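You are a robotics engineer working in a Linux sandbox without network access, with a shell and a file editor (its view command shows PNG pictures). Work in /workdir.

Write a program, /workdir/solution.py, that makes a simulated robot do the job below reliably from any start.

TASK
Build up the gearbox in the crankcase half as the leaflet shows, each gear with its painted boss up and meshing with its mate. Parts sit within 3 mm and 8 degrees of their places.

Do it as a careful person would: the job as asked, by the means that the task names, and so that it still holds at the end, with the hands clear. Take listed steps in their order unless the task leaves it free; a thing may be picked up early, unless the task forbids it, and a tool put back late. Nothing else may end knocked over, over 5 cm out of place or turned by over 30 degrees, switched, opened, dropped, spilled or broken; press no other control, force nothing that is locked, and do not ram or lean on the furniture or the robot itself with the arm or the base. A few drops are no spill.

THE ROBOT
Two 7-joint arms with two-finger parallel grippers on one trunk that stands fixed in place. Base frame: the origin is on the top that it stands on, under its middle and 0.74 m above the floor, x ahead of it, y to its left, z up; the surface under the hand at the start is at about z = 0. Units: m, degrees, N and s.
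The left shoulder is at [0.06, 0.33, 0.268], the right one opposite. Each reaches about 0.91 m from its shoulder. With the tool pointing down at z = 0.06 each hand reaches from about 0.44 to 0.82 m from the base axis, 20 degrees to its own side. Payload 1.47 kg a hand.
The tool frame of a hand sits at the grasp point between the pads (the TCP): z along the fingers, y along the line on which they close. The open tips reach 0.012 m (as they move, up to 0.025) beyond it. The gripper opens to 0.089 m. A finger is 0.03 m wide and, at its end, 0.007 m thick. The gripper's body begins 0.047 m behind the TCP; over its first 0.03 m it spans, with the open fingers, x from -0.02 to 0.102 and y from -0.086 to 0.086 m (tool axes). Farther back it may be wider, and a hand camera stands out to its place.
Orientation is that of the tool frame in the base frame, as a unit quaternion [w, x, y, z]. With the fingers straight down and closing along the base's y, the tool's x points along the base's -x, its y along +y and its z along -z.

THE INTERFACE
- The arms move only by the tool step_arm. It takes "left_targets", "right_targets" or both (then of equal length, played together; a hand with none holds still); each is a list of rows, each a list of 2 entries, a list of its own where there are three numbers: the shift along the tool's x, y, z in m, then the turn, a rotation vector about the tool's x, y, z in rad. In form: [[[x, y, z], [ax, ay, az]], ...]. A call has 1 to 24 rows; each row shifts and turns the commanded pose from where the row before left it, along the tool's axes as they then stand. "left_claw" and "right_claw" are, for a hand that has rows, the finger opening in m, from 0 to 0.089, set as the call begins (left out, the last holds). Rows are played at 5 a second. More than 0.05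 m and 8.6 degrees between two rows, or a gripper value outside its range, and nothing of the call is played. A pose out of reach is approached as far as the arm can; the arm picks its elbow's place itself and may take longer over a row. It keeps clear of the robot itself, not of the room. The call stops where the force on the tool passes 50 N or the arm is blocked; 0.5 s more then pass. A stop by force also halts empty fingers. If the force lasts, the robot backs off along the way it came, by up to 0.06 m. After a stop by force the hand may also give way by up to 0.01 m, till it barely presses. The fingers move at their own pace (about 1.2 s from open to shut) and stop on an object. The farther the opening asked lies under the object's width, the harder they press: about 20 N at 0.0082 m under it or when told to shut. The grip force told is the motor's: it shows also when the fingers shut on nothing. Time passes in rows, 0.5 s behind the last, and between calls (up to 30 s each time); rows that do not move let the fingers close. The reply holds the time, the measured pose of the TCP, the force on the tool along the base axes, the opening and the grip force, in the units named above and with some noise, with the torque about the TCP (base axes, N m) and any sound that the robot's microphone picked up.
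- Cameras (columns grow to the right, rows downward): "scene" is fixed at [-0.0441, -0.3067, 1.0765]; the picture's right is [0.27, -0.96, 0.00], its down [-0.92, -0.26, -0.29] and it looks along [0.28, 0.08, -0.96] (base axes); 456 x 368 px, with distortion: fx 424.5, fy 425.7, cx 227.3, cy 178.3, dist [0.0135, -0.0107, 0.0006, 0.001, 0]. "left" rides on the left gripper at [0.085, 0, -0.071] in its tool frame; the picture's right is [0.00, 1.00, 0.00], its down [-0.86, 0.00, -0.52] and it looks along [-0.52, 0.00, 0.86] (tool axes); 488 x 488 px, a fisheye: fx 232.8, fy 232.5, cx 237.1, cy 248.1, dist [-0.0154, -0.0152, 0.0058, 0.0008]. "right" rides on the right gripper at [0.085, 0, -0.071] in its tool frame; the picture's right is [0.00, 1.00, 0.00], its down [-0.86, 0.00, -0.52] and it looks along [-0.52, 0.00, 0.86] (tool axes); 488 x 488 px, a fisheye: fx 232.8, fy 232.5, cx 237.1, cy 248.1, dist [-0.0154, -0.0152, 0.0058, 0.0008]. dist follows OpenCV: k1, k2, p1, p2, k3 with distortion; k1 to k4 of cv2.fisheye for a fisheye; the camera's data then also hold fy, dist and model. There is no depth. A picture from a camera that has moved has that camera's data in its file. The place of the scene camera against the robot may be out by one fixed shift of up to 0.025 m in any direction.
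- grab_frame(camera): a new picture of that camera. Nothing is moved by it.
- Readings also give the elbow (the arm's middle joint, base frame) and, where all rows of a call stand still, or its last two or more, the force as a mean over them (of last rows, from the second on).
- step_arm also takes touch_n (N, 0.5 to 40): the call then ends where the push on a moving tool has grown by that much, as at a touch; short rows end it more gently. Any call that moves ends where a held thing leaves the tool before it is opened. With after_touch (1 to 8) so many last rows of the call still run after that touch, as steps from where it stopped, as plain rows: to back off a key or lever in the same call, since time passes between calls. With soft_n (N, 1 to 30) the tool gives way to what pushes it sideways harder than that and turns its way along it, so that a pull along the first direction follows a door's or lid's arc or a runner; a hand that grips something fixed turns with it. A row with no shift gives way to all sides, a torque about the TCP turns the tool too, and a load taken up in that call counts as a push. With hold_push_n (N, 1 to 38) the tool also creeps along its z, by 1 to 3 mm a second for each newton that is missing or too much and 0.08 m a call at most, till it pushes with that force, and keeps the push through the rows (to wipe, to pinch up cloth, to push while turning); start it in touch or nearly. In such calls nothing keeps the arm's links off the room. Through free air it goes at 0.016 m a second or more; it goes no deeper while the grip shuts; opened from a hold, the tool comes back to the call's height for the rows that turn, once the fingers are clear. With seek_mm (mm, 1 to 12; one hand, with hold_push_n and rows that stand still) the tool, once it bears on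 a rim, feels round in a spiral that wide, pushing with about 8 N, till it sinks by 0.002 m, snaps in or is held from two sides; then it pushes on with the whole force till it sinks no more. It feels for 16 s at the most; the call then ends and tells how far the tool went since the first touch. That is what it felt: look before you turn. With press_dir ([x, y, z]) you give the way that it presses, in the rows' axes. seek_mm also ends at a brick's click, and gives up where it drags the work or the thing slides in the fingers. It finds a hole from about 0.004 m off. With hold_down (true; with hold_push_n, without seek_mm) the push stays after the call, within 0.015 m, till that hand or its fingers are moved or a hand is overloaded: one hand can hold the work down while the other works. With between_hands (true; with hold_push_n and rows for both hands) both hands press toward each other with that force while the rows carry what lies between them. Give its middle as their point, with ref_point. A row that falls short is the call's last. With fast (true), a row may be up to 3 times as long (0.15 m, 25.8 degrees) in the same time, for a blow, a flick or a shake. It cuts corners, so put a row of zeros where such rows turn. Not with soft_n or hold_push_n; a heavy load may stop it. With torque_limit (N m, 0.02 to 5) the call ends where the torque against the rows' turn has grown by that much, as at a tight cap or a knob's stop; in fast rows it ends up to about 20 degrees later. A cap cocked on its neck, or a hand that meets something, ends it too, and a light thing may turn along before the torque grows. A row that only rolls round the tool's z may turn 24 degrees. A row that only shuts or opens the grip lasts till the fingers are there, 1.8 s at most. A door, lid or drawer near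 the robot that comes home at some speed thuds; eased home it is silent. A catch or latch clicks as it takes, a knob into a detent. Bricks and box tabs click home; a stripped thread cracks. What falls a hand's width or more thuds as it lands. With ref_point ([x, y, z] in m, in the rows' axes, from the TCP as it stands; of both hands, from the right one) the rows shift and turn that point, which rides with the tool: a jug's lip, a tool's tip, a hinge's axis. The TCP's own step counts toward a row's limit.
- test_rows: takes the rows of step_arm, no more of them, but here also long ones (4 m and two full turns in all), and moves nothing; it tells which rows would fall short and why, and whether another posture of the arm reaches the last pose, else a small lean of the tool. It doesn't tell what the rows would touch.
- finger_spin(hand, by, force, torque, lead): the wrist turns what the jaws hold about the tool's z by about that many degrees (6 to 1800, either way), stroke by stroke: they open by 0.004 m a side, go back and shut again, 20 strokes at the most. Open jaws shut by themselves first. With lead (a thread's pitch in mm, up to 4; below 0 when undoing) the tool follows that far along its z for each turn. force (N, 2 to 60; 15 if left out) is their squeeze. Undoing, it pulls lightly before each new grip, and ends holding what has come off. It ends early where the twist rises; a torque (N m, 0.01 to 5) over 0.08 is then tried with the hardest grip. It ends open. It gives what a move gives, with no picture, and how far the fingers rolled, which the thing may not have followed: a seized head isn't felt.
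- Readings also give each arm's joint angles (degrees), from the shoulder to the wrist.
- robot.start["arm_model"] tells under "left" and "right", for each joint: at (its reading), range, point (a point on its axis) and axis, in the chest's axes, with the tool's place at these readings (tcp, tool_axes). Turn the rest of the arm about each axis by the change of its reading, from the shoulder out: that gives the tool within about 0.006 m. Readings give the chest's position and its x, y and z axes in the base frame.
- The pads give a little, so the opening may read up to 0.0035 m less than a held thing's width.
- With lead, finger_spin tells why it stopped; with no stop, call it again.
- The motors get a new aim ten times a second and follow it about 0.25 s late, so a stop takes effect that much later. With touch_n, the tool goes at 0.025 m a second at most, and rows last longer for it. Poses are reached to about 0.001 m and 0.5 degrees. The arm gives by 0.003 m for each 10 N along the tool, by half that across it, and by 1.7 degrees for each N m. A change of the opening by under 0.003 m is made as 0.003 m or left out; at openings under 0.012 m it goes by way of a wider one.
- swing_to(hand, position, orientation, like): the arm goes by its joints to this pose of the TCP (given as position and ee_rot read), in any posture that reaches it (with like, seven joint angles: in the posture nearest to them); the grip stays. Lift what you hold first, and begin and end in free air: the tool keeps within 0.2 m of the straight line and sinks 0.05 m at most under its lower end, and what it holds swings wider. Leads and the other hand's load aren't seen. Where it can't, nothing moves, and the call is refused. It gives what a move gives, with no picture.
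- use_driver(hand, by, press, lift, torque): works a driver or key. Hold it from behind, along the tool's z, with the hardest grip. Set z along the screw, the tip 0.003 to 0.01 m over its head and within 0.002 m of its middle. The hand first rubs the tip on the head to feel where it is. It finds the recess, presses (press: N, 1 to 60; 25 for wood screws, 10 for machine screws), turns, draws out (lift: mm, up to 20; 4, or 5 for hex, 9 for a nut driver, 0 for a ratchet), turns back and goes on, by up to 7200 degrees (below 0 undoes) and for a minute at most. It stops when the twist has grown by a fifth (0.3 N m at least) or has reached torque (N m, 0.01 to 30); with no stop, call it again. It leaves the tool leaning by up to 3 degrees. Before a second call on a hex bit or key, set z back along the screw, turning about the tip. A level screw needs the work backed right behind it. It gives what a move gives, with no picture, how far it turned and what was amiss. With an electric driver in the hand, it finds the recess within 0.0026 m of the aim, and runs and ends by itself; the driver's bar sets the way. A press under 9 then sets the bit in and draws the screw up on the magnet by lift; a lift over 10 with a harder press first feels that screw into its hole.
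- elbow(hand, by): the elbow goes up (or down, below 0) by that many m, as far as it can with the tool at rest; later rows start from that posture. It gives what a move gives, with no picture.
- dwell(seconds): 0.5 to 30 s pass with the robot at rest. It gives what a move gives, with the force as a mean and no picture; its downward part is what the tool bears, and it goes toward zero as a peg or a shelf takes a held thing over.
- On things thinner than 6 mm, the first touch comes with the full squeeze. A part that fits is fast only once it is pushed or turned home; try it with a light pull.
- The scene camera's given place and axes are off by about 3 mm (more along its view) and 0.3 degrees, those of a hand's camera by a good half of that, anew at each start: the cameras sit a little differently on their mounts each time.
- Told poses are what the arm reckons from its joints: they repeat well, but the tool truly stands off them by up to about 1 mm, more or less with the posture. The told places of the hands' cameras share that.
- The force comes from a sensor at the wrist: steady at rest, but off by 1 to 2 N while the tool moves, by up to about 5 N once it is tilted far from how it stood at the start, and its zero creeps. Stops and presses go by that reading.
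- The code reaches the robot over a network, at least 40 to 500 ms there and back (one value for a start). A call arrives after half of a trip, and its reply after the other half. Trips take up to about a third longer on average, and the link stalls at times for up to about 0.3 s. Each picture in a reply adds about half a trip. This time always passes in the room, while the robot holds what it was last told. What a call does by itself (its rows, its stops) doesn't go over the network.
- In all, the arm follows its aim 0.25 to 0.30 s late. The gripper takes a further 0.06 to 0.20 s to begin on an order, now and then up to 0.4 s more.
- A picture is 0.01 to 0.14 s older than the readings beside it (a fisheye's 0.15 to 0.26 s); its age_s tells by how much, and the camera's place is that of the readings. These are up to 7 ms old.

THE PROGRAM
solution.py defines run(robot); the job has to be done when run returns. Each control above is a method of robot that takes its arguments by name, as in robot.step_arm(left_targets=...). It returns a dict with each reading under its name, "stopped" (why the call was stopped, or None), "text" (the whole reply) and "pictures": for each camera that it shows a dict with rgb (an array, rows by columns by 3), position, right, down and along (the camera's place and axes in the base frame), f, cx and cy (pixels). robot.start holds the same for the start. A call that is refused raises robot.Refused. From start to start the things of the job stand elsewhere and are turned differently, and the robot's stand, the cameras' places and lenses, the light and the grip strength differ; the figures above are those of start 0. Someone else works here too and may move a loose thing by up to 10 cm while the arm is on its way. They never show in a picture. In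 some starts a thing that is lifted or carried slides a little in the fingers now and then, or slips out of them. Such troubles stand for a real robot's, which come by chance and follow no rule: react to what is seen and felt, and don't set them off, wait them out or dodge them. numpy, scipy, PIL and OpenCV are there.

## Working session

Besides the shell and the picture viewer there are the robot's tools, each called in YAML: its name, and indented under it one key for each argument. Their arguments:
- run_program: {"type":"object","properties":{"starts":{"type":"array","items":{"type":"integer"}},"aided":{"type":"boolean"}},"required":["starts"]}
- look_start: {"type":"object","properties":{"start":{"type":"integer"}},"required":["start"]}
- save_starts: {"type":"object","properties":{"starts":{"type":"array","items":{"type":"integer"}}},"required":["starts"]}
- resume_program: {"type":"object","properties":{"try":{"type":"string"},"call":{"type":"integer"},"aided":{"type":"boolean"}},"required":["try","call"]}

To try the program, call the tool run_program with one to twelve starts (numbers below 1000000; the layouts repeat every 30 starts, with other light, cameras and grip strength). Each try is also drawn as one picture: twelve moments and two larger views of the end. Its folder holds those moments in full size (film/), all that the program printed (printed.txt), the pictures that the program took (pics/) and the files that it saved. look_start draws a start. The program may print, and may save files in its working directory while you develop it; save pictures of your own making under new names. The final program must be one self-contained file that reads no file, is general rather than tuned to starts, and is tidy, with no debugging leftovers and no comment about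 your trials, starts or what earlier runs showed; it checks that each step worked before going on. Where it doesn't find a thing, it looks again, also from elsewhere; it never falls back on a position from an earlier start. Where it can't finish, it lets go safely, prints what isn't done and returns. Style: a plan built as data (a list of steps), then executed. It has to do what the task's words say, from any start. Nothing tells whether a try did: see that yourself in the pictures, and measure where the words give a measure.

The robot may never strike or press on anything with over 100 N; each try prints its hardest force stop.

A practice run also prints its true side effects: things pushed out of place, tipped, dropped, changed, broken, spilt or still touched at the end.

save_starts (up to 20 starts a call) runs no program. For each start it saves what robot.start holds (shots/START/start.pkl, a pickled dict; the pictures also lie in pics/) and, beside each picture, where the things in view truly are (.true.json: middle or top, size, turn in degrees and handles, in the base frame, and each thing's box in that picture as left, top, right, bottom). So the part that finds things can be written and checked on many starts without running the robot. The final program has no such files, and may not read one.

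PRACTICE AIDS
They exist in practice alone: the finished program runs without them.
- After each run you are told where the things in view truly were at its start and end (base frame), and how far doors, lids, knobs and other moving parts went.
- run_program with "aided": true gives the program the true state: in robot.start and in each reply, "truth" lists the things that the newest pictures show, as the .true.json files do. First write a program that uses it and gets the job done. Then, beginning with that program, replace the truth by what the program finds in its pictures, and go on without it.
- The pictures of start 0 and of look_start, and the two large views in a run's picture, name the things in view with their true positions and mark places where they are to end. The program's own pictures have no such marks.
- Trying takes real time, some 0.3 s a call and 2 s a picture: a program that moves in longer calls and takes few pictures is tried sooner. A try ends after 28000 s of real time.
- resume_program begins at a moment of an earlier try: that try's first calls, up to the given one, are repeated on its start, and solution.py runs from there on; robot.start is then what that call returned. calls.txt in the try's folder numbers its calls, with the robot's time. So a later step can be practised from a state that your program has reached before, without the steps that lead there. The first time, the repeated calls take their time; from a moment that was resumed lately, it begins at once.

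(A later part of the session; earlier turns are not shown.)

```bash
cd /workdir && cat src/40_arm.py src/50_grips.py
```

```text
# ---------------------------------------------------------------- arms

STILL = [[0, 0, 0], [0, 0, 0]]
EASY_POSTURE = [-40, -25, 0, 135, 0, 55, 0]


def straight(start, goal, stride=40.0):
    """Poses along a straight line."""
    rotation = turn_of(goal.axes @ start.axes.T)
    count = int(np.ceil(max(norm(goal.at - start.at) / stride, norm(rotation) / 8, 1)))
    return [Pose(start.at + t * (goal.at - start.at), turn(rotation, t) @ start.axes)
            for t in np.arange(1, count + 1) / count]


def at_height(pose, height):
    return pose.shifted((height - pose.at[2]) * UP)


class Arm:
    """One arm with its gripper and its camera. While it holds a part, it knows of that carry."""

    def __init__(self, robot, side):
        self.robot, self.side = robot, side
        self.sign = 1 if side == "left" else -1
        self.reading = robot.start
        self.shoulder = 1000 * (np.array(robot.start["chest position"]) + robot.start["arm_model"][side]["point"][0])
        self.rest = upright_tool(self.shoulder + (230, self.sign * 200, 62), self.sign * 40)
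        self.mount, self.white = np.zeros(9), np.ones(3)
        self.other = self.carry = None

    def read(self, name):
        return np.array(self.reading[f"{self.side}_{name}"], float)

    @property
    def tool(self):
        w, x, y, z = self.read("ee_rot")
        return Pose(1000 * self.read("position"), Rotation.from_quat([x, y, z, w]).as_matrix())

    @property
    def gap(self):
        return 1000 * float(self.read("finger_gap"))

    def pinches(self, width):
        return self.read("finger_force") > 5 and abs(self.gap - width) < 2.5

    def wrist(self, tool):
        """Where the wrist stands from the shoulder, seen from above."""
        return (tool.along(-WRIST) - self.shoulder) * (1, 1, 0)

    def twist(self, tool):
        """How far the camera stands from the side that faces away from the shoulder: about the last joint's angle."""
        return wrap(lean_and_side(tool.axes)[1] - azimuth(self.wrist(tool)))

    def apart(self, tool):
        """How far the wrist, the camera and the fingers stay from the other arm's shoulder, seen from above."""
        spots = np.array([tool.along(-WRIST), tool(CAMERA_IN_TOOL), tool.at])
        return (norm((spots - self.other.shoulder)[:, :2]) - (60, 25, 65)).min()

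    def strain(self, tool):
        """A cost for a pose that grows toward the ends of the arm's reach."""
        reach, lean, apart = norm(self.wrist(tool)), between(tool.axis, -UP), self.apart(tool)
        if not 172 < reach < 705 or lean > 100 or apart < 115:
            return np.inf
        return (self.twist(tool) / 130) ** 4 + (lean / 60) ** 2 + ((reach - 430) / 240) ** 6 + (135 / apart) ** 6

    def sweep(self, start, goal, twist=None):
        """Poses at one height that take the wrist round the shoulder, and keep the last joint in its range."""
        (lean, side), (goal_lean, _) = lean_and_side(start.axes), lean_and_side(goal.axes)
        near, far = self.wrist(start), self.wrist(goal)
        pan, tilt = wrap(azimuth(far) - azimuth(near)), norm(goal_lean - lean)
        roll = self.twist(goal) - (self.twist(start) if twist is None else twist) + pan
        far = turn(UP, -pan) @ far
        length = np.hypot(norm(far - near), np.radians(pan) * max(norm(near), norm(far))) + np.radians(tilt) * WRIST
        count = int(np.ceil(max(length / 42, (abs(roll) + tilt) / 8, 1)))
        poses = []
        for t in np.arange(1, count + 1) / count:
            axes = turn(lean + t * (goal_lean - lean)) @ upright_tool(near, side + t * roll).axes
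            wrist = self.shoulder + turn(UP, t * pan) @ (near + t * (far - near))
            poses.append(at_height(Pose(wrist + WRIST * axes[:, 2], axes), goal.at[2]))
        return poses

    def sweep_on(self, start, goal):
        """A sweep that begins with the last joint as it now stands."""
        twist, joint = self.twist(start), self.sign * self.read("joint angles")[6]
        return self.sweep(start, goal, twist + 360 * round((joint - twist) / 360))

    def rows(self, poses):
        steps = [a.inverse() * b for a, b in zip([self.tool] + poses, poses)]
        return [[(step.at / 1000).tolist(), np.radians(turn_of(step.axes)).tolist()] for step in steps]

    def reaches(self, poses):
        try:
            reply = self.robot.test_rows(**{f"{self.side}_targets": self.rows(poses)})
        except self.robot.Refused:
            return False
        return f"{self.side} hand would fall short" not in reply

    def order(self, control, **arguments):
        """Works one of the robot's controls, and tells why it was stopped, if it was."""
        try:
            self.reading = self.other.reading = control(**arguments)
        except self.robot.Refused as refusal:
            raise Setback(f"the {self.side} arm refused: {refusal}") from refusal
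        return self.reading["stopped"]

    def play(self, rows, opening=None, **options):
        if opening is not None:
            options[f"{self.side}_claw"] = float(np.clip(opening, 0, WIDE_OPEN)) / 1000
        for first in range(0, len(rows), 24):
            if stopped := self.order(self.robot.step_arm, **{f"{self.side}_targets": rows[first:first + 24]}, **options):
                return stopped
        return None

    def move(self, goal, stride=40.0, **options):
        return self.play(self.rows(straight(self.tool, goal, stride)), **options)

    def set_fingers(self, opening):
        self.play([STILL] * 3, opening)

    def press(self, force, poses=(), **options):
        """Pushes straight down, standing still or going through some poses."""
        rows = self.rows(list(poses)) or [STILL] * 6
        return self.play(rows, hold_push_n=force, press_dir=(-UP @ self.tool.axes).tolist(), **options)

    def raise_elbow(self):
        """Lifts the elbow if it has sagged to one side, which would drive the shoulder's joints to their ends."""
        if abs(self.read("joint angles")[2]) > 30 and between(self.tool.axis, -UP) < 35:
            self.order(self.robot.elbow, hand=self.side, by=0.3)

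    def unwind(self):
        """Goes by the joints to the rest pose, in an easy posture."""
        self.move(at_height(self.tool, 380))
        x, y, z, w = Rotation.from_matrix(self.rest.axes).as_quat().tolist()
        self.order(self.robot.swing_to, hand=self.side, position=(at_height(self.rest, 380).at / 1000).tolist(),
                   orientation=[w, x, y, z], like=EASY_POSTURE)

    def look(self):
        picture = self.robot.grab_frame(camera=self.side)["pictures"][self.side]
        return View(picture, self.tool, self.gap).mounted(self.mount, self.white)


# ---------------------------------------------------------------- grips and carries

PLAY, TIGHT_PLAY = 9.0, 5.0
AWKWARD, TOO_AWKWARD = 12, 30
IN_THE_AIR = 190


@dataclass(frozen=True)
class Grip:
    """A way to pinch a part across a width, with a cost that is the higher the weaker it is.

    The tool is tilted from the part's axis, about the line on which the fingers close, and then rolled. The fingers'
    lower corner lies at a height over the part's foot, and so far short of its axis. From there they may sink on by
    feel. They come open by the play, and are asked to close by the squeeze more than the part lets them.
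    """
    width: float
    height: float
    tilt: float = 0
    short: float = 15
    cost: float = 0
    sink: float = 0
    roll: float = 0
    squeeze: float = PLAY
    play: float = PLAY
    frame: Pose = SIDEWAYS

    @property
    def opening(self):
        return self.width + self.play

    @property
    def hold(self):
        """The tool's pose in the part's frame."""
        axes = turn(NORTH, self.tilt) @ np.diag([1.0, -1.0, -1.0])
        at = vec(self.short, 0, self.height) - axes @ vec(15, 0, tip_reach(self.width))
        return self.frame * Pose(at, axes @ turn(UP, self.roll))


SHAFT_GRIPS = [Grip(14.6, 64), Grip(14.6, 74, cost=0.5), Grip(14.6, 85, cost=1.5), Grip(14.6, 66, 22, 12, 1),
               Grip(14.6, 64, 45, 10, 1.5), Grip(14.6, 48, 45, 14.7, 2), Grip(14.6, 43, 90, -6, 1.5),
               Grip(14.6, 70, 90, -6, 2)]
GRIPS = {
    BEARING: [Grip(34.4, 3.5), Grip(34.4, 3.5, 0, 7, 1), Grip(34.4, 3, 15, 5, 1.5), Grip(34.4, 2.6, 30, 2, 2.5),
              Grip(34.4, 2.4, 45, 0, 3.5), Grip(34.4, 6.8, cost=4), Grip(34.4, -18, 90, -8, 4)],
    MAIN_SHAFT: SHAFT_GRIPS,
    LAY_SHAFT: SHAFT_GRIPS,
    WASHER: [Grip(26.8, -5.5), Grip(26.8, -3.5, cost=2), Grip(26.8, -5, 0, 6, 1.5), Grip(26.8, -5, 20, 5, 1.5),
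             Grip(26.8, -2, 30, 0, 3, squeeze=3)]
    + [Grip(26.8, 0.9, tilt, short, cost, 3, squeeze=2, play=TIGHT_PLAY)
       for tilt, short, cost in ((45, 0.9, 3.5), (32, 1, 4), (20, 1.5, 5), (10, 2, 6), (0, 3, 7), (0, 15, 7))],
    DRUM: [Grip(34.2, 48), Grip(34.2, 58, cost=0.5), Grip(34.2, 68, cost=1.5), Grip(34.2, 50, 22, 13, 1),
           Grip(34.2, 43, 45, 7, 1.5), Grip(34.2, 42, 60, 1, 2), Grip(34.2, 25, 90, -12, 1.5),
           Grip(34.2, 48, 90, -12, 2), Grip(34.2, 34, 90, -6, 4)],
    SPINDLE: [Grip(13.8, 54), Grip(13.8, 64, cost=0.5), Grip(13.8, 73, cost=1.5), Grip(13.8, 55, 22, 12, 1),
              Grip(13.8, 54, 45, 10, 1.5), Grip(13.8, 54, 60, 4, 2), Grip(13.8, 54, 90, -10, 2),
              Grip(27.6, 19, 90, -10, 1.5), Grip(27.6, 19, 90, -5, 4), Grip(13.8, 52, 90, -4.5, 4.5)],
    DOWEL: [Grip(10, 9.8), Grip(10, 12, cost=1.5), Grip(10, 9.8, 0, 6, 1), Grip(10, 9.8, 15, 4, 1.5),
            Grip(10, 9.5, 30, 1, 3), Grip(10, 9.5, 45, 0, 4), Grip(10, 12.5, 90, -4.1, 2, 1.5)],
    STRAINER: [Grip(44, 18), Grip(44, 25, cost=1), Grip(44, 19, 25, 3, 2), Grip(44, 20, 90, -1.6, 2, 2),
               Grip(34, 2, 90, -1.6, 2, 2, roll=90)],
}


def gear_grips(shape):
    """By the boss, right down on the face if that is wide enough for the open fingers; or by the teeth."""
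    height, sink = (9.3, 1.2) if shape.radius > 18.5 else (9.8, 0)
    across = 2 * shape.radius
    return [Grip(24.4, height, sink=sink), Grip(24.4, height, 0, 6, 1.5, sink), Grip(24.4, height, 20, 2, 3),
            Grip(across, 1.5, 45, 0, 3.5), Grip(across, -11, 90, -8, 3), Grip(across, 9, 180, -15, 2),
            Grip(across, 6, 180, -15, 2.5), Grip(across, 9, 205, -3, 3)]


def grips_of(shape):
    grips = GRIPS.get(shape) or gear_grips(shape)
    grips = grips + [replace(grip, roll=grip.roll + 180) for grip in grips if grip.tilt % 180 or abs(grip.short) != 15]
    return sorted(grips, key=lambda grip: grip.cost)


def improvised_grips(part, solids, draws=80000):
    """Grips drawn by chance all over a part's waists: the best of those that find room where it lies."""
    shape, found = part.shape, []
    pose, thin = Pose(part.pose.at, shape.facing(part.pose.axes, UP)), shape.height < 3
    for frame, width, low, high in shape.waists:
        tilts, rolls, spins = (CHANCE.choice(values, draws) for values in (range(0, 360, 5), (0, 180), shape.spins))
        inward, deep = np.exp(CHANCE.uniform(np.log(0.5 if thin else 1.5), np.log((15, 10)), (draws, 2))).T
        bites = np.stack([15 + (15 - inward) * CHANCE.choice((-1, 1), draws), 0 * deep, deep], 1)
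        spots, tilted = CHANCE.uniform(low, high, (draws, 3)), turn(tilts[:, None] * NORTH) @ np.diag([1.0, -1.0, -1.0])
        corners, spun = spots + np.einsum("nij,nj->ni", tilted, bites), pose.axes @ turn(spins[:, None] * UP)
        at = pose.at + np.einsum("nij,nj->ni", spun, frame(corners - tilted @ vec(15, 0, tip_reach(width))))
        axes = spun @ frame.axes @ tilted @ turn(rolls[:, None] * UP)
        costs = 3 + 5 / np.sqrt(np.minimum(inward, deep)) + norm(frame(spots) - shape.bulk * UP) / 10
        totals, kept = costs + 8 * (1 + axes[:, 2, 2]), np.flatnonzero(axes[:, 2, 2] < -0.5)
        hand = hand_points(width + TIGHT_PLAY)
        tips = np.concatenate([corners_of(*box) for box in hand_boxes(width + TIGHT_PLAY)[:2]])
        for points, rise, most in (tips, 0, draws), (hand[::17], 0, 6000), (hand, 0, 600), (hand, 25, 100):
            kept = kept[np.argsort(totals[kept])[:most]]
            placed = at[kept, None] + points @ axes[kept].transpose(0, 2, 1) + rise * UP
            gaps = gaps_to(solids + [part.solid] * (not rise), placed, 3).min(1)
            totals[kept] -= gaps / 2
            kept = kept[gaps > 0.8]
        found += [(totals[k], Grip(width, corners[k, 2], tilts[k], corners[k, 0], costs[k], 1.5, rolls[k],
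                                   2 if thin else PLAY, TIGHT_PLAY, frame)) for k in kept[:12]]
    return [grip for _, grip in sorted(found, key=lambda entry: entry[0])[:20]]


def best_tool(arm, shape, hold, opening, pose, solids, bound):
    """The least awkward way round a part in which the tool can hold it, and its cost, if that is under a bound."""
    pose = Pose(pose.at, shape.facing(pose.axes, UP))
    tools = [pose * hold.turned(turn(UP, spin), np.zeros(3)) for spin in shape.spins]
    costs = np.array([arm.strain(tool) for tool in tools])
    lifts = [(25, 0), (60, 0)] if pose.at[2] < IN_THE_AIR else []
    for ways in [(0, 0)], [(0, 0), (0, 22), (0, 45), *lifts]:
        tools, costs = [tool for tool, cost in zip(tools, costs) if cost < bound], costs[costs < bound]
        if not tools:
            return None, np.inf
        passed = [tool.shifted(up * UP - back * tool.axis) for tool in tools for up, back in ways]
        gaps = gaps_along(solids, hand_points(opening), passed).reshape(len(tools), len(ways), -1).min(1)
        totals = costs + crowding(gaps)
        costs[totals > totals.min() + 2] = np.inf
    return tools[totals.argmin()], totals.min()


def moved_with(tool, before, after, whole=False):
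    """The tool's pose when a part goes from one pose to another; its spin counts only if the whole pose does."""
    rotation = after.axes @ before.axes.T if whole else swing(before.axis, after.axis)
    return tool.turned(rotation, before.at).shifted(after.at - before.at)


@dataclass(eq=False)
class Carry:
    """How a part gets from a source to a target: by which arm, in which grip, and the tool's two poses.

    Once the part is gripped, held is its pose in the tool's frame.
    """
    cost: float
    part: Part
    arm: Arm
    grip: Grip
    source: Pose
    pick: Pose
    target: Pose = None
    place: Pose = None
    held: Pose = None

    def in_reach(self):
        ends = [self.arm.tool, self.pick.shifted(-40 * self.pick.axis), self.place]
        tops = [at_height(end, max(240, *(end.at[2] for end in ends))) for end in ends]
        out, back = self.arm.sweep_on(*tops[:2]), self.arm.sweep(*tops[1:])
        return self.arm.reaches([tops[0], *out[::-len(out) // 8][::-1], self.pick, tops[1],
                                 *back[::-len(back) // 8][::-1], self.place])

    @property
    def pose(self):
        return self.arm.tool * self.held

    @property
    def pinch(self):
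        """The middle of where the pads bear on the part, in the tool's frame."""
        points = self.held(self.part.shape.skin)
        beyond = box_distance(points[:, ::2], vec(-15, -15), vec(15, tip_reach(self.grip.width))) - abs(points[:, 1])
        return points[np.argsort(beyond)[:12]].mean(0) * (1, 0, 1)

    def grasp(self, pose):
        """Notes that the fingers have shut on the part, which squares it up between them."""
        shape = self.part.shape
        self.held = self.arm.tool.inverse() * pose
        across = self.held.axes @ (self.source.axes.T @ self.pick.axes[:, 1])
        if shape.round and abs(self.held.axis[1]) < 0.7:
            across = unit(NORTH - self.held.axis * self.held.axis[1])
        self.held = self.held.turned(swing(across, NORTH), self.pinch)
        middle = shape.height / 2 * UP
        self.held = self.held.shifted((self.grip.hold.local(middle) - self.held(middle)) * NORTH)
        self.arm.carry = self

    def placing(self, target):
        """The tool's pose, near the planned one, that brings the part as it lies in the fingers to a target."""
        return moved_with(self.place, self.place * self.held, target)

    def divert(self, targets, solids):
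        """Aims at the easiest of some targets for the part as it lies in the fingers. Tells whether there is one."""
        ways = [(*best_tool(self.arm, self.part.shape, self.held.inverse(), self.grip.opening, target, solids, TOO_AWKWARD),
                 target) for target in targets]
        place, cost, target = min(ways, key=lambda way: way[1])
        if cost < TOO_AWKWARD:
            self.target, self.place = target, place
        return cost < TOO_AWKWARD

    def check(self):
        if not self.arm.pinches(self.grip.width):
            self.part.lose(self.arm.tool.at)
            self.arm.carry = None
            self.arm.set_fingers(self.grip.opening)
            raise Setback("it slipped out of the fingers", 0.2)


def takings(part, pose, grips, arms, solids):
    """The ways in which some arms can take a part that lies at a pose, as carries that have no target yet."""
    shape, found = part.shape, []
    sources = [pose] + [pose * Pose(shape.height * UP, turn(EAST, 180))] * bool(shape.reversible)
    for grip, arm, source in itertools.product(grips, arms, sources):
        spent = grip.cost + 2 * part.mishaps[arm, grip]
        pick, cost = best_tool(arm, shape, grip.hold, grip.opening, source, solids, TOO_AWKWARD - spent)
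        if spent + cost < TOO_AWKWARD:
            found.append(Carry(spent + cost, part, arm, grip, source, pick))
    return found


def by_cost(carries):
    return sorted(carries, key=lambda carry: carry.cost)


def aimed(takes, targets, solids, bound):
    """Carries aimed at one of some targets, that cost less than a bound and little more than their arm's best."""
    found = []
    for take, target in itertools.product(by_cost(takes), targets):
        left = min([bound] + [carry.cost + 4 for carry in found if carry.arm is take.arm]) - take.cost
        if left > 0:
            place, cost = best_tool(take.arm, take.part.shape, take.grip.hold, take.grip.opening, target, solids, left)
            if cost < left:
                found.append(replace(take, cost=take.cost + cost, target=target, place=place))
    return by_cost(found)


def pinned(part, others):
    """Whether one of some other parts lies over a part, so that it would be lifted along."""
    solids, skin = [other.solid for other in others], part.shape.skin
    skin = skin[gaps_to(solids, part.pose(skin)[:, None]).min(1) > 1.5]
    return gaps_along(solids, skin, [part.pose.shifted(rise * UP) for rise in range(4, 100, 4)]).min() < -1
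```

```bash
cd /workdir && cat src/60_plan.py src/70_bench.py src/75_choice.py
```

```text
# ---------------------------------------------------------------- the plan

@dataclass(frozen=True, eq=False)
class Step:
    """One part to fit: where its foot ends in the case's frame, and the height at which it enters its seat.

    Some parts go over a shaft. Each is pushed home with a force, in N: in the fingers, or by tamping it afterwards.
    """
    page: int
    name: str
    shape: Shape
    seat: np.ndarray
    foot: float
    mouth: float
    push: float
    shaft: Shape = None
    tamped: bool = False

    def home(self, case):
        return case * Pose(vec(*self.seat[:2], self.foot), turn(UP, 90))

    def handed_in(self, case):
        """Where the fingers let go of the part."""
        return at_height(self.home(case), self.mouth if self.tamped else self.foot)


SHAFT_TOP = 141
PLAN = [
    Step(2, "main shaft's bearing", BEARING, MAIN_SEAT, 50, 56, 18, tamped=True),
    Step(2, "lay shaft's bearing", BEARING, LAY_SEAT, 50, 56, 18, tamped=True),
    Step(3, "main shaft", MAIN_SHAFT, MAIN_SEAT, 38, 61, 8),
    Step(3, "lay shaft", LAY_SHAFT, LAY_SEAT, 38, 61, 8),
    Step(4, "white lay gear", gear(34, GREY), LAY_SEAT, 63, SHAFT_TOP, 4, LAY_SHAFT),
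    Step(5, "red main gear", gear(17, RED), MAIN_SEAT, 79, SHAFT_TOP, 4, MAIN_SHAFT),
    Step(5, "red lay gear", gear(31, RED), LAY_SEAT, 79, SHAFT_TOP, 4, LAY_SHAFT),
    Step(6, "yellow main gear", gear(20, YELLOW), MAIN_SEAT, 95, SHAFT_TOP, 4, MAIN_SHAFT),
    Step(6, "yellow lay gear", gear(28, YELLOW), LAY_SEAT, 95, SHAFT_TOP, 4, LAY_SHAFT),
    Step(7, "blue main gear", gear(26, BLUE), MAIN_SEAT, 111, SHAFT_TOP, 4, MAIN_SHAFT),
    Step(7, "blue lay gear", gear(22, BLUE), LAY_SEAT, 111, SHAFT_TOP, 4, LAY_SHAFT),
    Step(8, "main shaft's thrust washer", WASHER, MAIN_SEAT, 127, SHAFT_TOP, 2, MAIN_SHAFT),
    Step(8, "lay shaft's thrust washer", WASHER, LAY_SEAT, 127, SHAFT_TOP, 2, LAY_SHAFT),
    Step(9, "shift drum", DRUM, DRUM_BOSS, 38, 56, 8),
    Step(9, "kick start spindle", SPINDLE, KICK_BOSS, 38, 56, 8),
    Step(10, "far dowel", DOWEL, FAR_LUG, 50, 58, 7),
    Step(10, "near dowel", DOWEL, NEAR_LUG, 50, 58, 7),
    Step(10, "oil strainer", STRAINER, SLOT, 36, 50, 7),
]

# Where the board's holders can take a part's foot, in the case's frame.
BERTHS = [(shape, vec(x, y, z)) for shape, x, ys, z in [
    (MAIN_SHAFT, 92, (188, 238), 13), (LAY_SHAFT, 92, (188, 238), 13), (WASHER, -71, (193, 253), 20),
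    (STRAINER, -126, (-227,), 12), (DOWEL, -126, (-302, -352), 12)] for y in ys]

# Where each hand looks from, in the case's frame: the TCP and its camera's side. The first four show the case.
SURVEY = {"left": [(-20, -10, 190, -100), (-20, -10, 150, -10), (-10, 15, 190, -10), (-20, -10, 190, 70),
                   (-140, 130, 220, 20), (-60, 300, 220, -100), (60, 200, 220, -90), (75, 300, 220, 0), (20, 320, 220, 90)],
          "right": [(10, -25, 190, 170), (-20, -30, 190, 100), (-20, -30, 150, 10), (-20, -30, 190, -70),
                    (-140, -150, 220, 0), (-50, -280, 220, 100), (60, -290, 220, 0), (0, -310, 220, -90)]}
WORK_AREA = vec(-330, -480, 0), vec(290, 480, 124)
CASE_AREA = vec(-124, -176, 20), vec(140, 172, 168)

# Where a hand holds a part out to the other one, with the part's top toward the taker.
HANDOVERS = {side: [Pose(vec(320, y, 235), turn(EAST, sign * slant)) for y in (0, -120, 120) for slant in (90, 68, 45)]
             for side, sign in (("left", 1), ("right", -1))}


# ---------------------------------------------------------------- the bench: what is known of it, and moving over it

TALLEST_LOOSE = 120
LOOK_HEIGHT = 215
MOST_SLIDE = 25
SEATED = 0.44


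class Bench:
    """The room and the parts as far as they are known, and the arms that move among them."""

    def __init__(self, robot):
        self.robot = robot
        self.arms = [Arm(robot, side) for side in ("left", "right")]
        self.arms[1].other, self.arms[0].other = self.arms
        self.parts = [Part(step.shape) for step in PLAN]
        self.body = robot_solids([arm.shoulder for arm in self.arms])
        self.room = self.body
        self.case = None
        self.blanks = {}
        self.doubted = set()

    def solids(self, *but):
        return self.room + [part.solid for part in self.parts if part.pose and part not in but]

    def loose(self, shape=None):
        return [part for part in self.parts if part.pose and not part.seated and shape in (None, part.shape)]

    def route(self, arm, goal):
        """Poses that lead up, across as low as is safe, and down to a goal, with room for a load to have slid."""
        start, carry, points = arm.tool, arm.carry, hand_points(round(arm.gap + PLAY))
        if carry:
            load = carry.held(carry.part.shape.halo)
            points = np.concatenate([points, load, load - 15 * UP @ start.axes])
        solids = [solid for solid in self.solids(carry and carry.part) if solid not in self.body]
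        solids += [hand_solid(arm.other.tool, arm.other.gap)] if arm.other.carry else []
        floor = TALLEST_LOOSE + 12 if norm((goal.at - start.at)[:2]) > 45 else 0
        for top in max(start.at[2], goal.at[2]) + np.arange(0, 300, 15):
            ends = at_height(start, top), at_height(goal, top)
            across = [ends[0]] + arm.sweep_on(*ends)
            passed = [pose for a, b in zip(across, across[1:]) for pose in straight(a, b, 20)]
            if (min(pose(points)[:, 2].min() for pose in passed) > floor
                    and gaps_along(solids, points, passed, 14).min() >= 14):
                break
        return straight(start, ends[0]) + across[1:] + straight(ends[1], goal)

    def make_way(self, arm):
        """Gets an arm ready to move, and the other one out of its way unless it holds something."""
        other = arm.other
        if not other.carry and norm(other.tool.at - other.rest.at) > 30:
            other.play(other.rows(self.route(other, other.rest)))
        arm.raise_elbow()

    def can_reach(self, carry):
        self.make_way(carry.arm)
        return carry.in_reach()

    def travel(self, arm, goal, opening=None, leeway=5):
        """Brings a hand to rest at a pose in free air, to within a leeway in mm and in degrees."""
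        self.make_way(arm)
        for attempt in range(3):
            if attempt == 2:
                arm.unwind()
            stopped = arm.play(arm.rows(self.route(arm, goal)) + [STILL] * 2, opening)
            if arm.carry:
                arm.carry.check()
            if stopped:
                raise Setback(f"the {arm.side} arm was stopped: {stopped}")
            if max(norm(arm.tool.at - goal.at), norm(turn_of(arm.tool.axes.T @ goal.axes))) < leeway:
                return
        raise Setback(f"the {arm.side} arm fell short")

    def stand(self, arm, at, side):
        """The nearest pose to an upright one that the arm takes with ease, clear of all things."""
        out = (at - arm.shoulder) * (1, 1, 0)
        at = at + unit(out) * (np.clip(norm(out), 215, 660) - norm(out))
        tool = upright_tool(at, azimuth(out) + np.clip(wrap(side - azimuth(out)), -150, 150))
        while arm.apart(tool) < 140 and norm(tool.at - arm.shoulder) > 300:
            tool = tool.shifted(-10 * unit(out))
        while gaps_along(self.solids(), hand_points(round(arm.gap)), [tool], 22).min() < 22:
            tool = tool.shifted(0.03 * (self.case.at - tool.at) * (1, 1, 0) + 6 * UP)
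        return tool

    def view_from(self, arm, at, side):
        self.travel(arm, self.stand(arm, at, side), leeway=70)
        return arm.look()

    def survey(self):
        """Finds the case, calibrates the hands' cameras on it, and finds the parts."""
        views = [View(self.robot.start["pictures"][arm.side], arm.tool, arm.gap) for arm in self.arms]
        for side in (120, 60, 0):
            self.case, score = spot_case(views)
            self.room = self.body + fixed_solids(self.case)
            tours = [self.tour(arm) for arm in self.arms if score > 0.5]
            if tours and all(tours):
                break
            views = [self.view_from(arm, vec(300, arm.sign * 60, 330), -arm.sign * side) for arm in self.arms]
        else:
            raise Setback("the crankcase is nowhere to be seen")
        views = sum(tours, [])
        hull = self.hull(views)
        self.room = self.body + fixed_solids(self.case)
        built = [solid for solid in self.room if not solid.plain]
        self.room += [large_thing(self.case, footprint) for footprint in hull.footprints()
                      if gaps_to(built, footprint.mean(0)[None, None] + 5 * UP).min() > 5]
        self.note_leads(self.locate(hull, views))

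    def tour(self, arm):
        """A hand's views of the case and of its side of the bench; none if the case is not where it seemed."""
        views = [self.survey_view(arm, *stand) for stand in SURVEY[arm.side][:4]]
        arm.mount[6:8] = np.mean([view.tool(CAMERA_IN_TOOL) - view.told.at for view in views], 0)[:2]
        case, mount, agreement = fit_case(self.case, views, arm.mount, (2, 0.25), (8, 6, 5, 3, 2, 1.5, 1.5))
        TRACE("tour", arm.side, agreement, case.at)
        if agreement < 0.5:
            return []
        white = white_of(case, [view.mounted(mount) for view in views])
        self.case, arm.mount, arm.white = case, mount, arm.white * white
        views = [view.mounted(mount, white) for view in views]
        self.blanks[arm] = [view for view in views if view.tool.at[2] > 180]
        return views + [self.survey_view(arm, *stand) for stand in SURVEY[arm.side][4:]]

    def survey_view(self, arm, x, y, z, side):
        return self.view_from(arm, self.case(vec(x, y, z)), side + azimuth(self.case.axes[:, 0]))

    def hull(self, views, around=None):
        corners = self.case(corners_of(*WORK_AREA))
        low, high = corners.min(0), corners.max(0)
        if around is not None:
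            low[:2], high[:2] = around[:2] - 200, around[:2] + 200
        return Hull(views, low, high)

    def locate(self, hull, views):
        over_case = Solid(self.case, vec(-90, -140, 0), vec(105, 135, 200), rim_distance)
        hull.leave_out([solid for solid in self.room if not solid.plain] + [over_case], 3)
        berths = [(shape, self.case * Pose(at, turn(UP, 90))) for shape, at in BERTHS]
        return locate(self.parts, hull, views, self.room, berths)

    def note_leads(self, doubtful):
        for part, (shape, spot) in itertools.product(self.parts, doubtful):
            if not part.pose and part.shape is shape and len(part.leads) < 2 and all(norm(spot - lead) > 80 for lead in part.leads):
                part.leads.append(spot)

    def search_round(self, spot):
        """Looks at a spot from all round for the parts that are sought."""
        arm = min(self.arms, key=lambda arm: abs(norm((spot - arm.shoulder)[:2]) - 400))
        sides = azimuth(spot - arm.shoulder) + vec(-130, -45, 45, 130) + CHANCE.uniform(-15, 15)
        views = [self.view_from(arm, vec(*spot[:2], LOOK_HEIGHT) + 20 * heading(side), side) for side in sides]
        self.review(views, spot)
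        self.locate(self.hull(views, spot), views)

    def search_case(self):
        """Looks for the parts that are sought where the case no longer looks as it did when it was empty."""
        views, changes = [], []
        for arm, blanks in self.blanks.items():
            for blank in blanks:
                self.travel(arm, blank.tool)
                views.append(arm.look())
                changes.append(views[-1].against(blank, RIB_TOP))
        corners, sought = self.case(corners_of(*CASE_AREA)), [part for part in self.parts if part.sought]
        hull = Hull(changes, corners.min(0), corners.max(0), range(CASE_FLOOR - 12, SHAFT_TOP, 6))
        locate(self.parts, hull, changes, [solid.as_plain() for solid in self.room], [])
        for part in sought:
            if part.pose and (sights := sights_of(part.shape, part.pose, views, self.solids(part))):
                part.score = min(part.score, rate(sights, [part.pose])[0])

    def search_all(self):
        """Looks all over the bench for the parts that are sought, from other places each time."""
        views = [self.survey_view(arm, *(stand + CHANCE.uniform(-1, 1, 4) * (40, 40, 0, 40) + (0, 0, 20, 0)))
                 for arm in self.arms for stand in SURVEY[arm.side][3:]]
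        self.note_leads(self.locate(self.hull(views), views))

    def review(self, views, spot):
        """Tells whether the loose parts near a spot are where they were; those that are not count as lost."""
        gone = []
        for part in set(self.loose()) - self.doubted:
            if norm((part.middle - spot)[:2]) < 160:
                sights = sights_of(part.shape, part.pose, views, self.solids(part))
                if any(sight.share > 0.6 for sight in sights):
                    _, score = jostle(sights, part.pose, (1.5, 1.5, 1, 1, 1, 1), 3)
                    TRACE("review", part, score)
                    if score < min(0.5, part.score - 0.15):
                        gone.append(part)
        for part in gone:
            part.lose(part.middle)
        self.doubted.update(gone)
        return not gone

    def case_in(self, view, arm):
        """The case's pose as a view from close by shows it, which takes in the arm's own error there."""
        case, _, agreement = fit_case(self.case, [view], arm.mount, (0.01, 0.001), (2, 1.5, 1.5))
        return case if agreement > 0.1 and norm(case.at - self.case.at) < 3 else self.case

    def look_at_seat(self, step, part):
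        """How far over its seat the pictures put a part, and how well they bear that out; in doubt from three sides."""
        wanted, solids = Part(step.shape, step.home(self.case)), self.solids(part)
        arm = min(self.arms, key=lambda arm: norm(arm.tool.at - wanted.middle))
        above, skin = vec(*wanted.middle[:2], wanted.solid.high[2] + 60), wanted.pose(step.shape.skin[:60])
        sides = lean_and_side(arm.tool.axes)[1] + vec(0, 70, -70, 140, -140)
        stands = [self.stand(arm, above + 25 * heading(side), side) for side in sides]
        stands.sort(key=lambda tool: meets(solids, skin, tool(CAMERA_IN_TOOL) - skin).mean()
                    + between(tool.axes[:, 0], arm.tool.axes[:, 0]) / 500)
        rises, marks, shares = np.arange(-3, MOST_SLIDE), [], []
        for tool in stands[:3]:
            self.travel(arm, tool)
            view = arm.look()
            home = step.home(self.case_in(view, arm))
            sight = Sight(step.shape, home, view, solids)
            poses = [home.shifted(vec(x, y, rise)) for rise in rises for x, y in itertools.product((-0.6, 0, 0.6), repeat=2)]
            marks.append(rate([sight], poses).reshape(len(rises), -1).max(1))
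            shares.append(sight.share + 0.01)
            scores = np.average(marks, 0, shares)
            TRACE("seat", view, step, part, rises, marks[-1], sight.share)
            if scores.max() > SEATED + 0.06 and rises[scores.argmax()] < 4:
                break
        return rises[scores.argmax()], scores.max()

    def free_places(self, part, axes):
        """A few poses on the board, far from all else, in which a part can rest about in an attitude."""
        x0, x1, y0, y1, top = WOODEN_BLOCKS[0]
        spots = self.case(np.stack(np.meshgrid(np.arange(x0 + 50, x1 - 49, 15), np.arange(y0 + 50, y1 - 49, 15),
                                               [top + 4.0]), -1).reshape(-1, 3))
        room = gaps_to([solid for solid in self.solids() if solid.high[2] > top + 1], spots[:, None], 70).min(1)
        merit = room - 0.1 * norm(spots - self.case.at) - 0.05 * norm(spots - part.middle)
        places = []
        for _ in range(3):
            spot = spots[merit.argmax()]
            merit[norm(spots - spot) < 120] = -np.inf
            places.append(rested(part.shape, Pose(spot - axes[:, 2] * (1, 1, 0) * part.shape.height / 2, axes), self.room, top))
        return places


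# ---------------------------------------------------------------- choosing the next carry

class Choice:
    """The ways to bring a part nearer to its seat, as things lie now. Each gives the carries under a bound of cost."""

    def __init__(self, bench, home):
        self.bench, self.home = bench, home
        self.takes = cache(self.takes)

    def best(self, parts):
        """The first carry in reach, by the plainest way."""
        ways = [(way, bound) for bound in (AWKWARD, TOO_AWKWARD) for way in (self.direct, self.aside, self.relayed)]
        for way, bound in ways + [(self.fetched, 1.5 * TOO_AWKWARD), (self.cleared, TOO_AWKWARD)]:
            if carry := self.first_in_reach([carry for part in parts for carry in way(part, bound)]):
                return carry
        return None

    def first_in_reach(self, carries):
        return next(filter(self.bench.can_reach, by_cost(carries)[:12]), None)

    def takes(self, part, *but):
        bench = self.bench
        if pinned(part, [other for other in bench.loose() if other not in (part, *but)]):
            return []
        return takings(part, part.pose, grips_of(part.shape), bench.arms, bench.solids(part, *but))

    def neighbours(self, part):
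        return [other for other in self.bench.loose() if other is not part and norm(other.middle - part.middle) < 120]

    def direct(self, part, bound, *but):
        """Straight to the seat."""
        return aimed(self.takes(part, *but), [self.home], self.bench.solids(part, *but), bound)

    def put_by(self, part, takes, attitudes, bound):
        """To a free place, in the first of some attitudes that will do."""
        for axes in attitudes if takes else ():
            if found := aimed(takes, self.bench.free_places(part, axes), self.bench.solids(part), bound):
                return found
        return []

    def aside(self, part, bound):
        """Upright to a free place, for a better grip; or a neighbour that is in the way goes there."""
        found = self.put_by(part, self.takes(part), [np.eye(3)], bound)
        for other in self.neighbours(part):
            if self.direct(part, bound, other):
                found += self.put_by(other, self.takes(other), [np.eye(3), other.pose.axes], bound)
        return found

    def relayed(self, part, bound):
        """Out to the other hand, which turns it over."""
        found = []
        for arm in self.bench.arms if part.pose.axis[2] < 0.6 and not part.shape.reversible else ():
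            takes = [take for take in self.takes(part) if take.arm is arm]
            for give in aimed(takes, HANDOVERS[arm.side], self.bench.solids(part), bound)[:10]:
                if takers := self.takers(give, give.place, give.target, 2):
                    found.append(replace(give, cost=give.cost + by_cost(takers)[0].cost))
        return found

    def takers(self, give, tool, pose, count=None):
        solids = self.bench.solids(give.part) + [hand_solid(tool, give.grip.opening)]
        return takings(give.part, pose, grips_of(give.part.shape)[:count], [give.arm.other], solids)

    def taken_over(self, give):
        """The other hand's carry for a part that is held out to it: to the seat, or else aside."""
        part, takes = give.part, self.takers(give, give.arm.tool, give.pose)
        return (self.first_in_reach(aimed(takes, [self.home], self.bench.solids(part), TOO_AWKWARD))
                or self.first_in_reach(self.put_by(part, takes, [np.eye(3)], TOO_AWKWARD)))

    def fetched(self, part, bound):
        """Out into the open, by any grip that finds room: set down flat if that allows it, else as the part lies."""
        bench, solids = self.bench, self.bench.solids(part)
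        takes = self.takes(part) + takings(part, part.pose, improvised_grips(part, solids), bench.arms, solids)
        height = WOODEN_BLOCKS[0][-1] + 6 - part.shape.lowest(part.pose.axes)
        as_it_lies = [at_height(Pose(place.at, part.pose.axes), height) for place in bench.free_places(part, part.pose.axes)]
        return self.put_by(part, takes, [np.eye(3), part.pose.axes], bound) or aimed(takes, as_it_lies, solids, bound)

    def cleared(self, part, bound):
        """Any neighbour to a free place."""
        return [carry for other in self.neighbours(part)
                for carry in self.put_by(other, self.takes(other), [np.eye(3), other.pose.axes], bound)]
```

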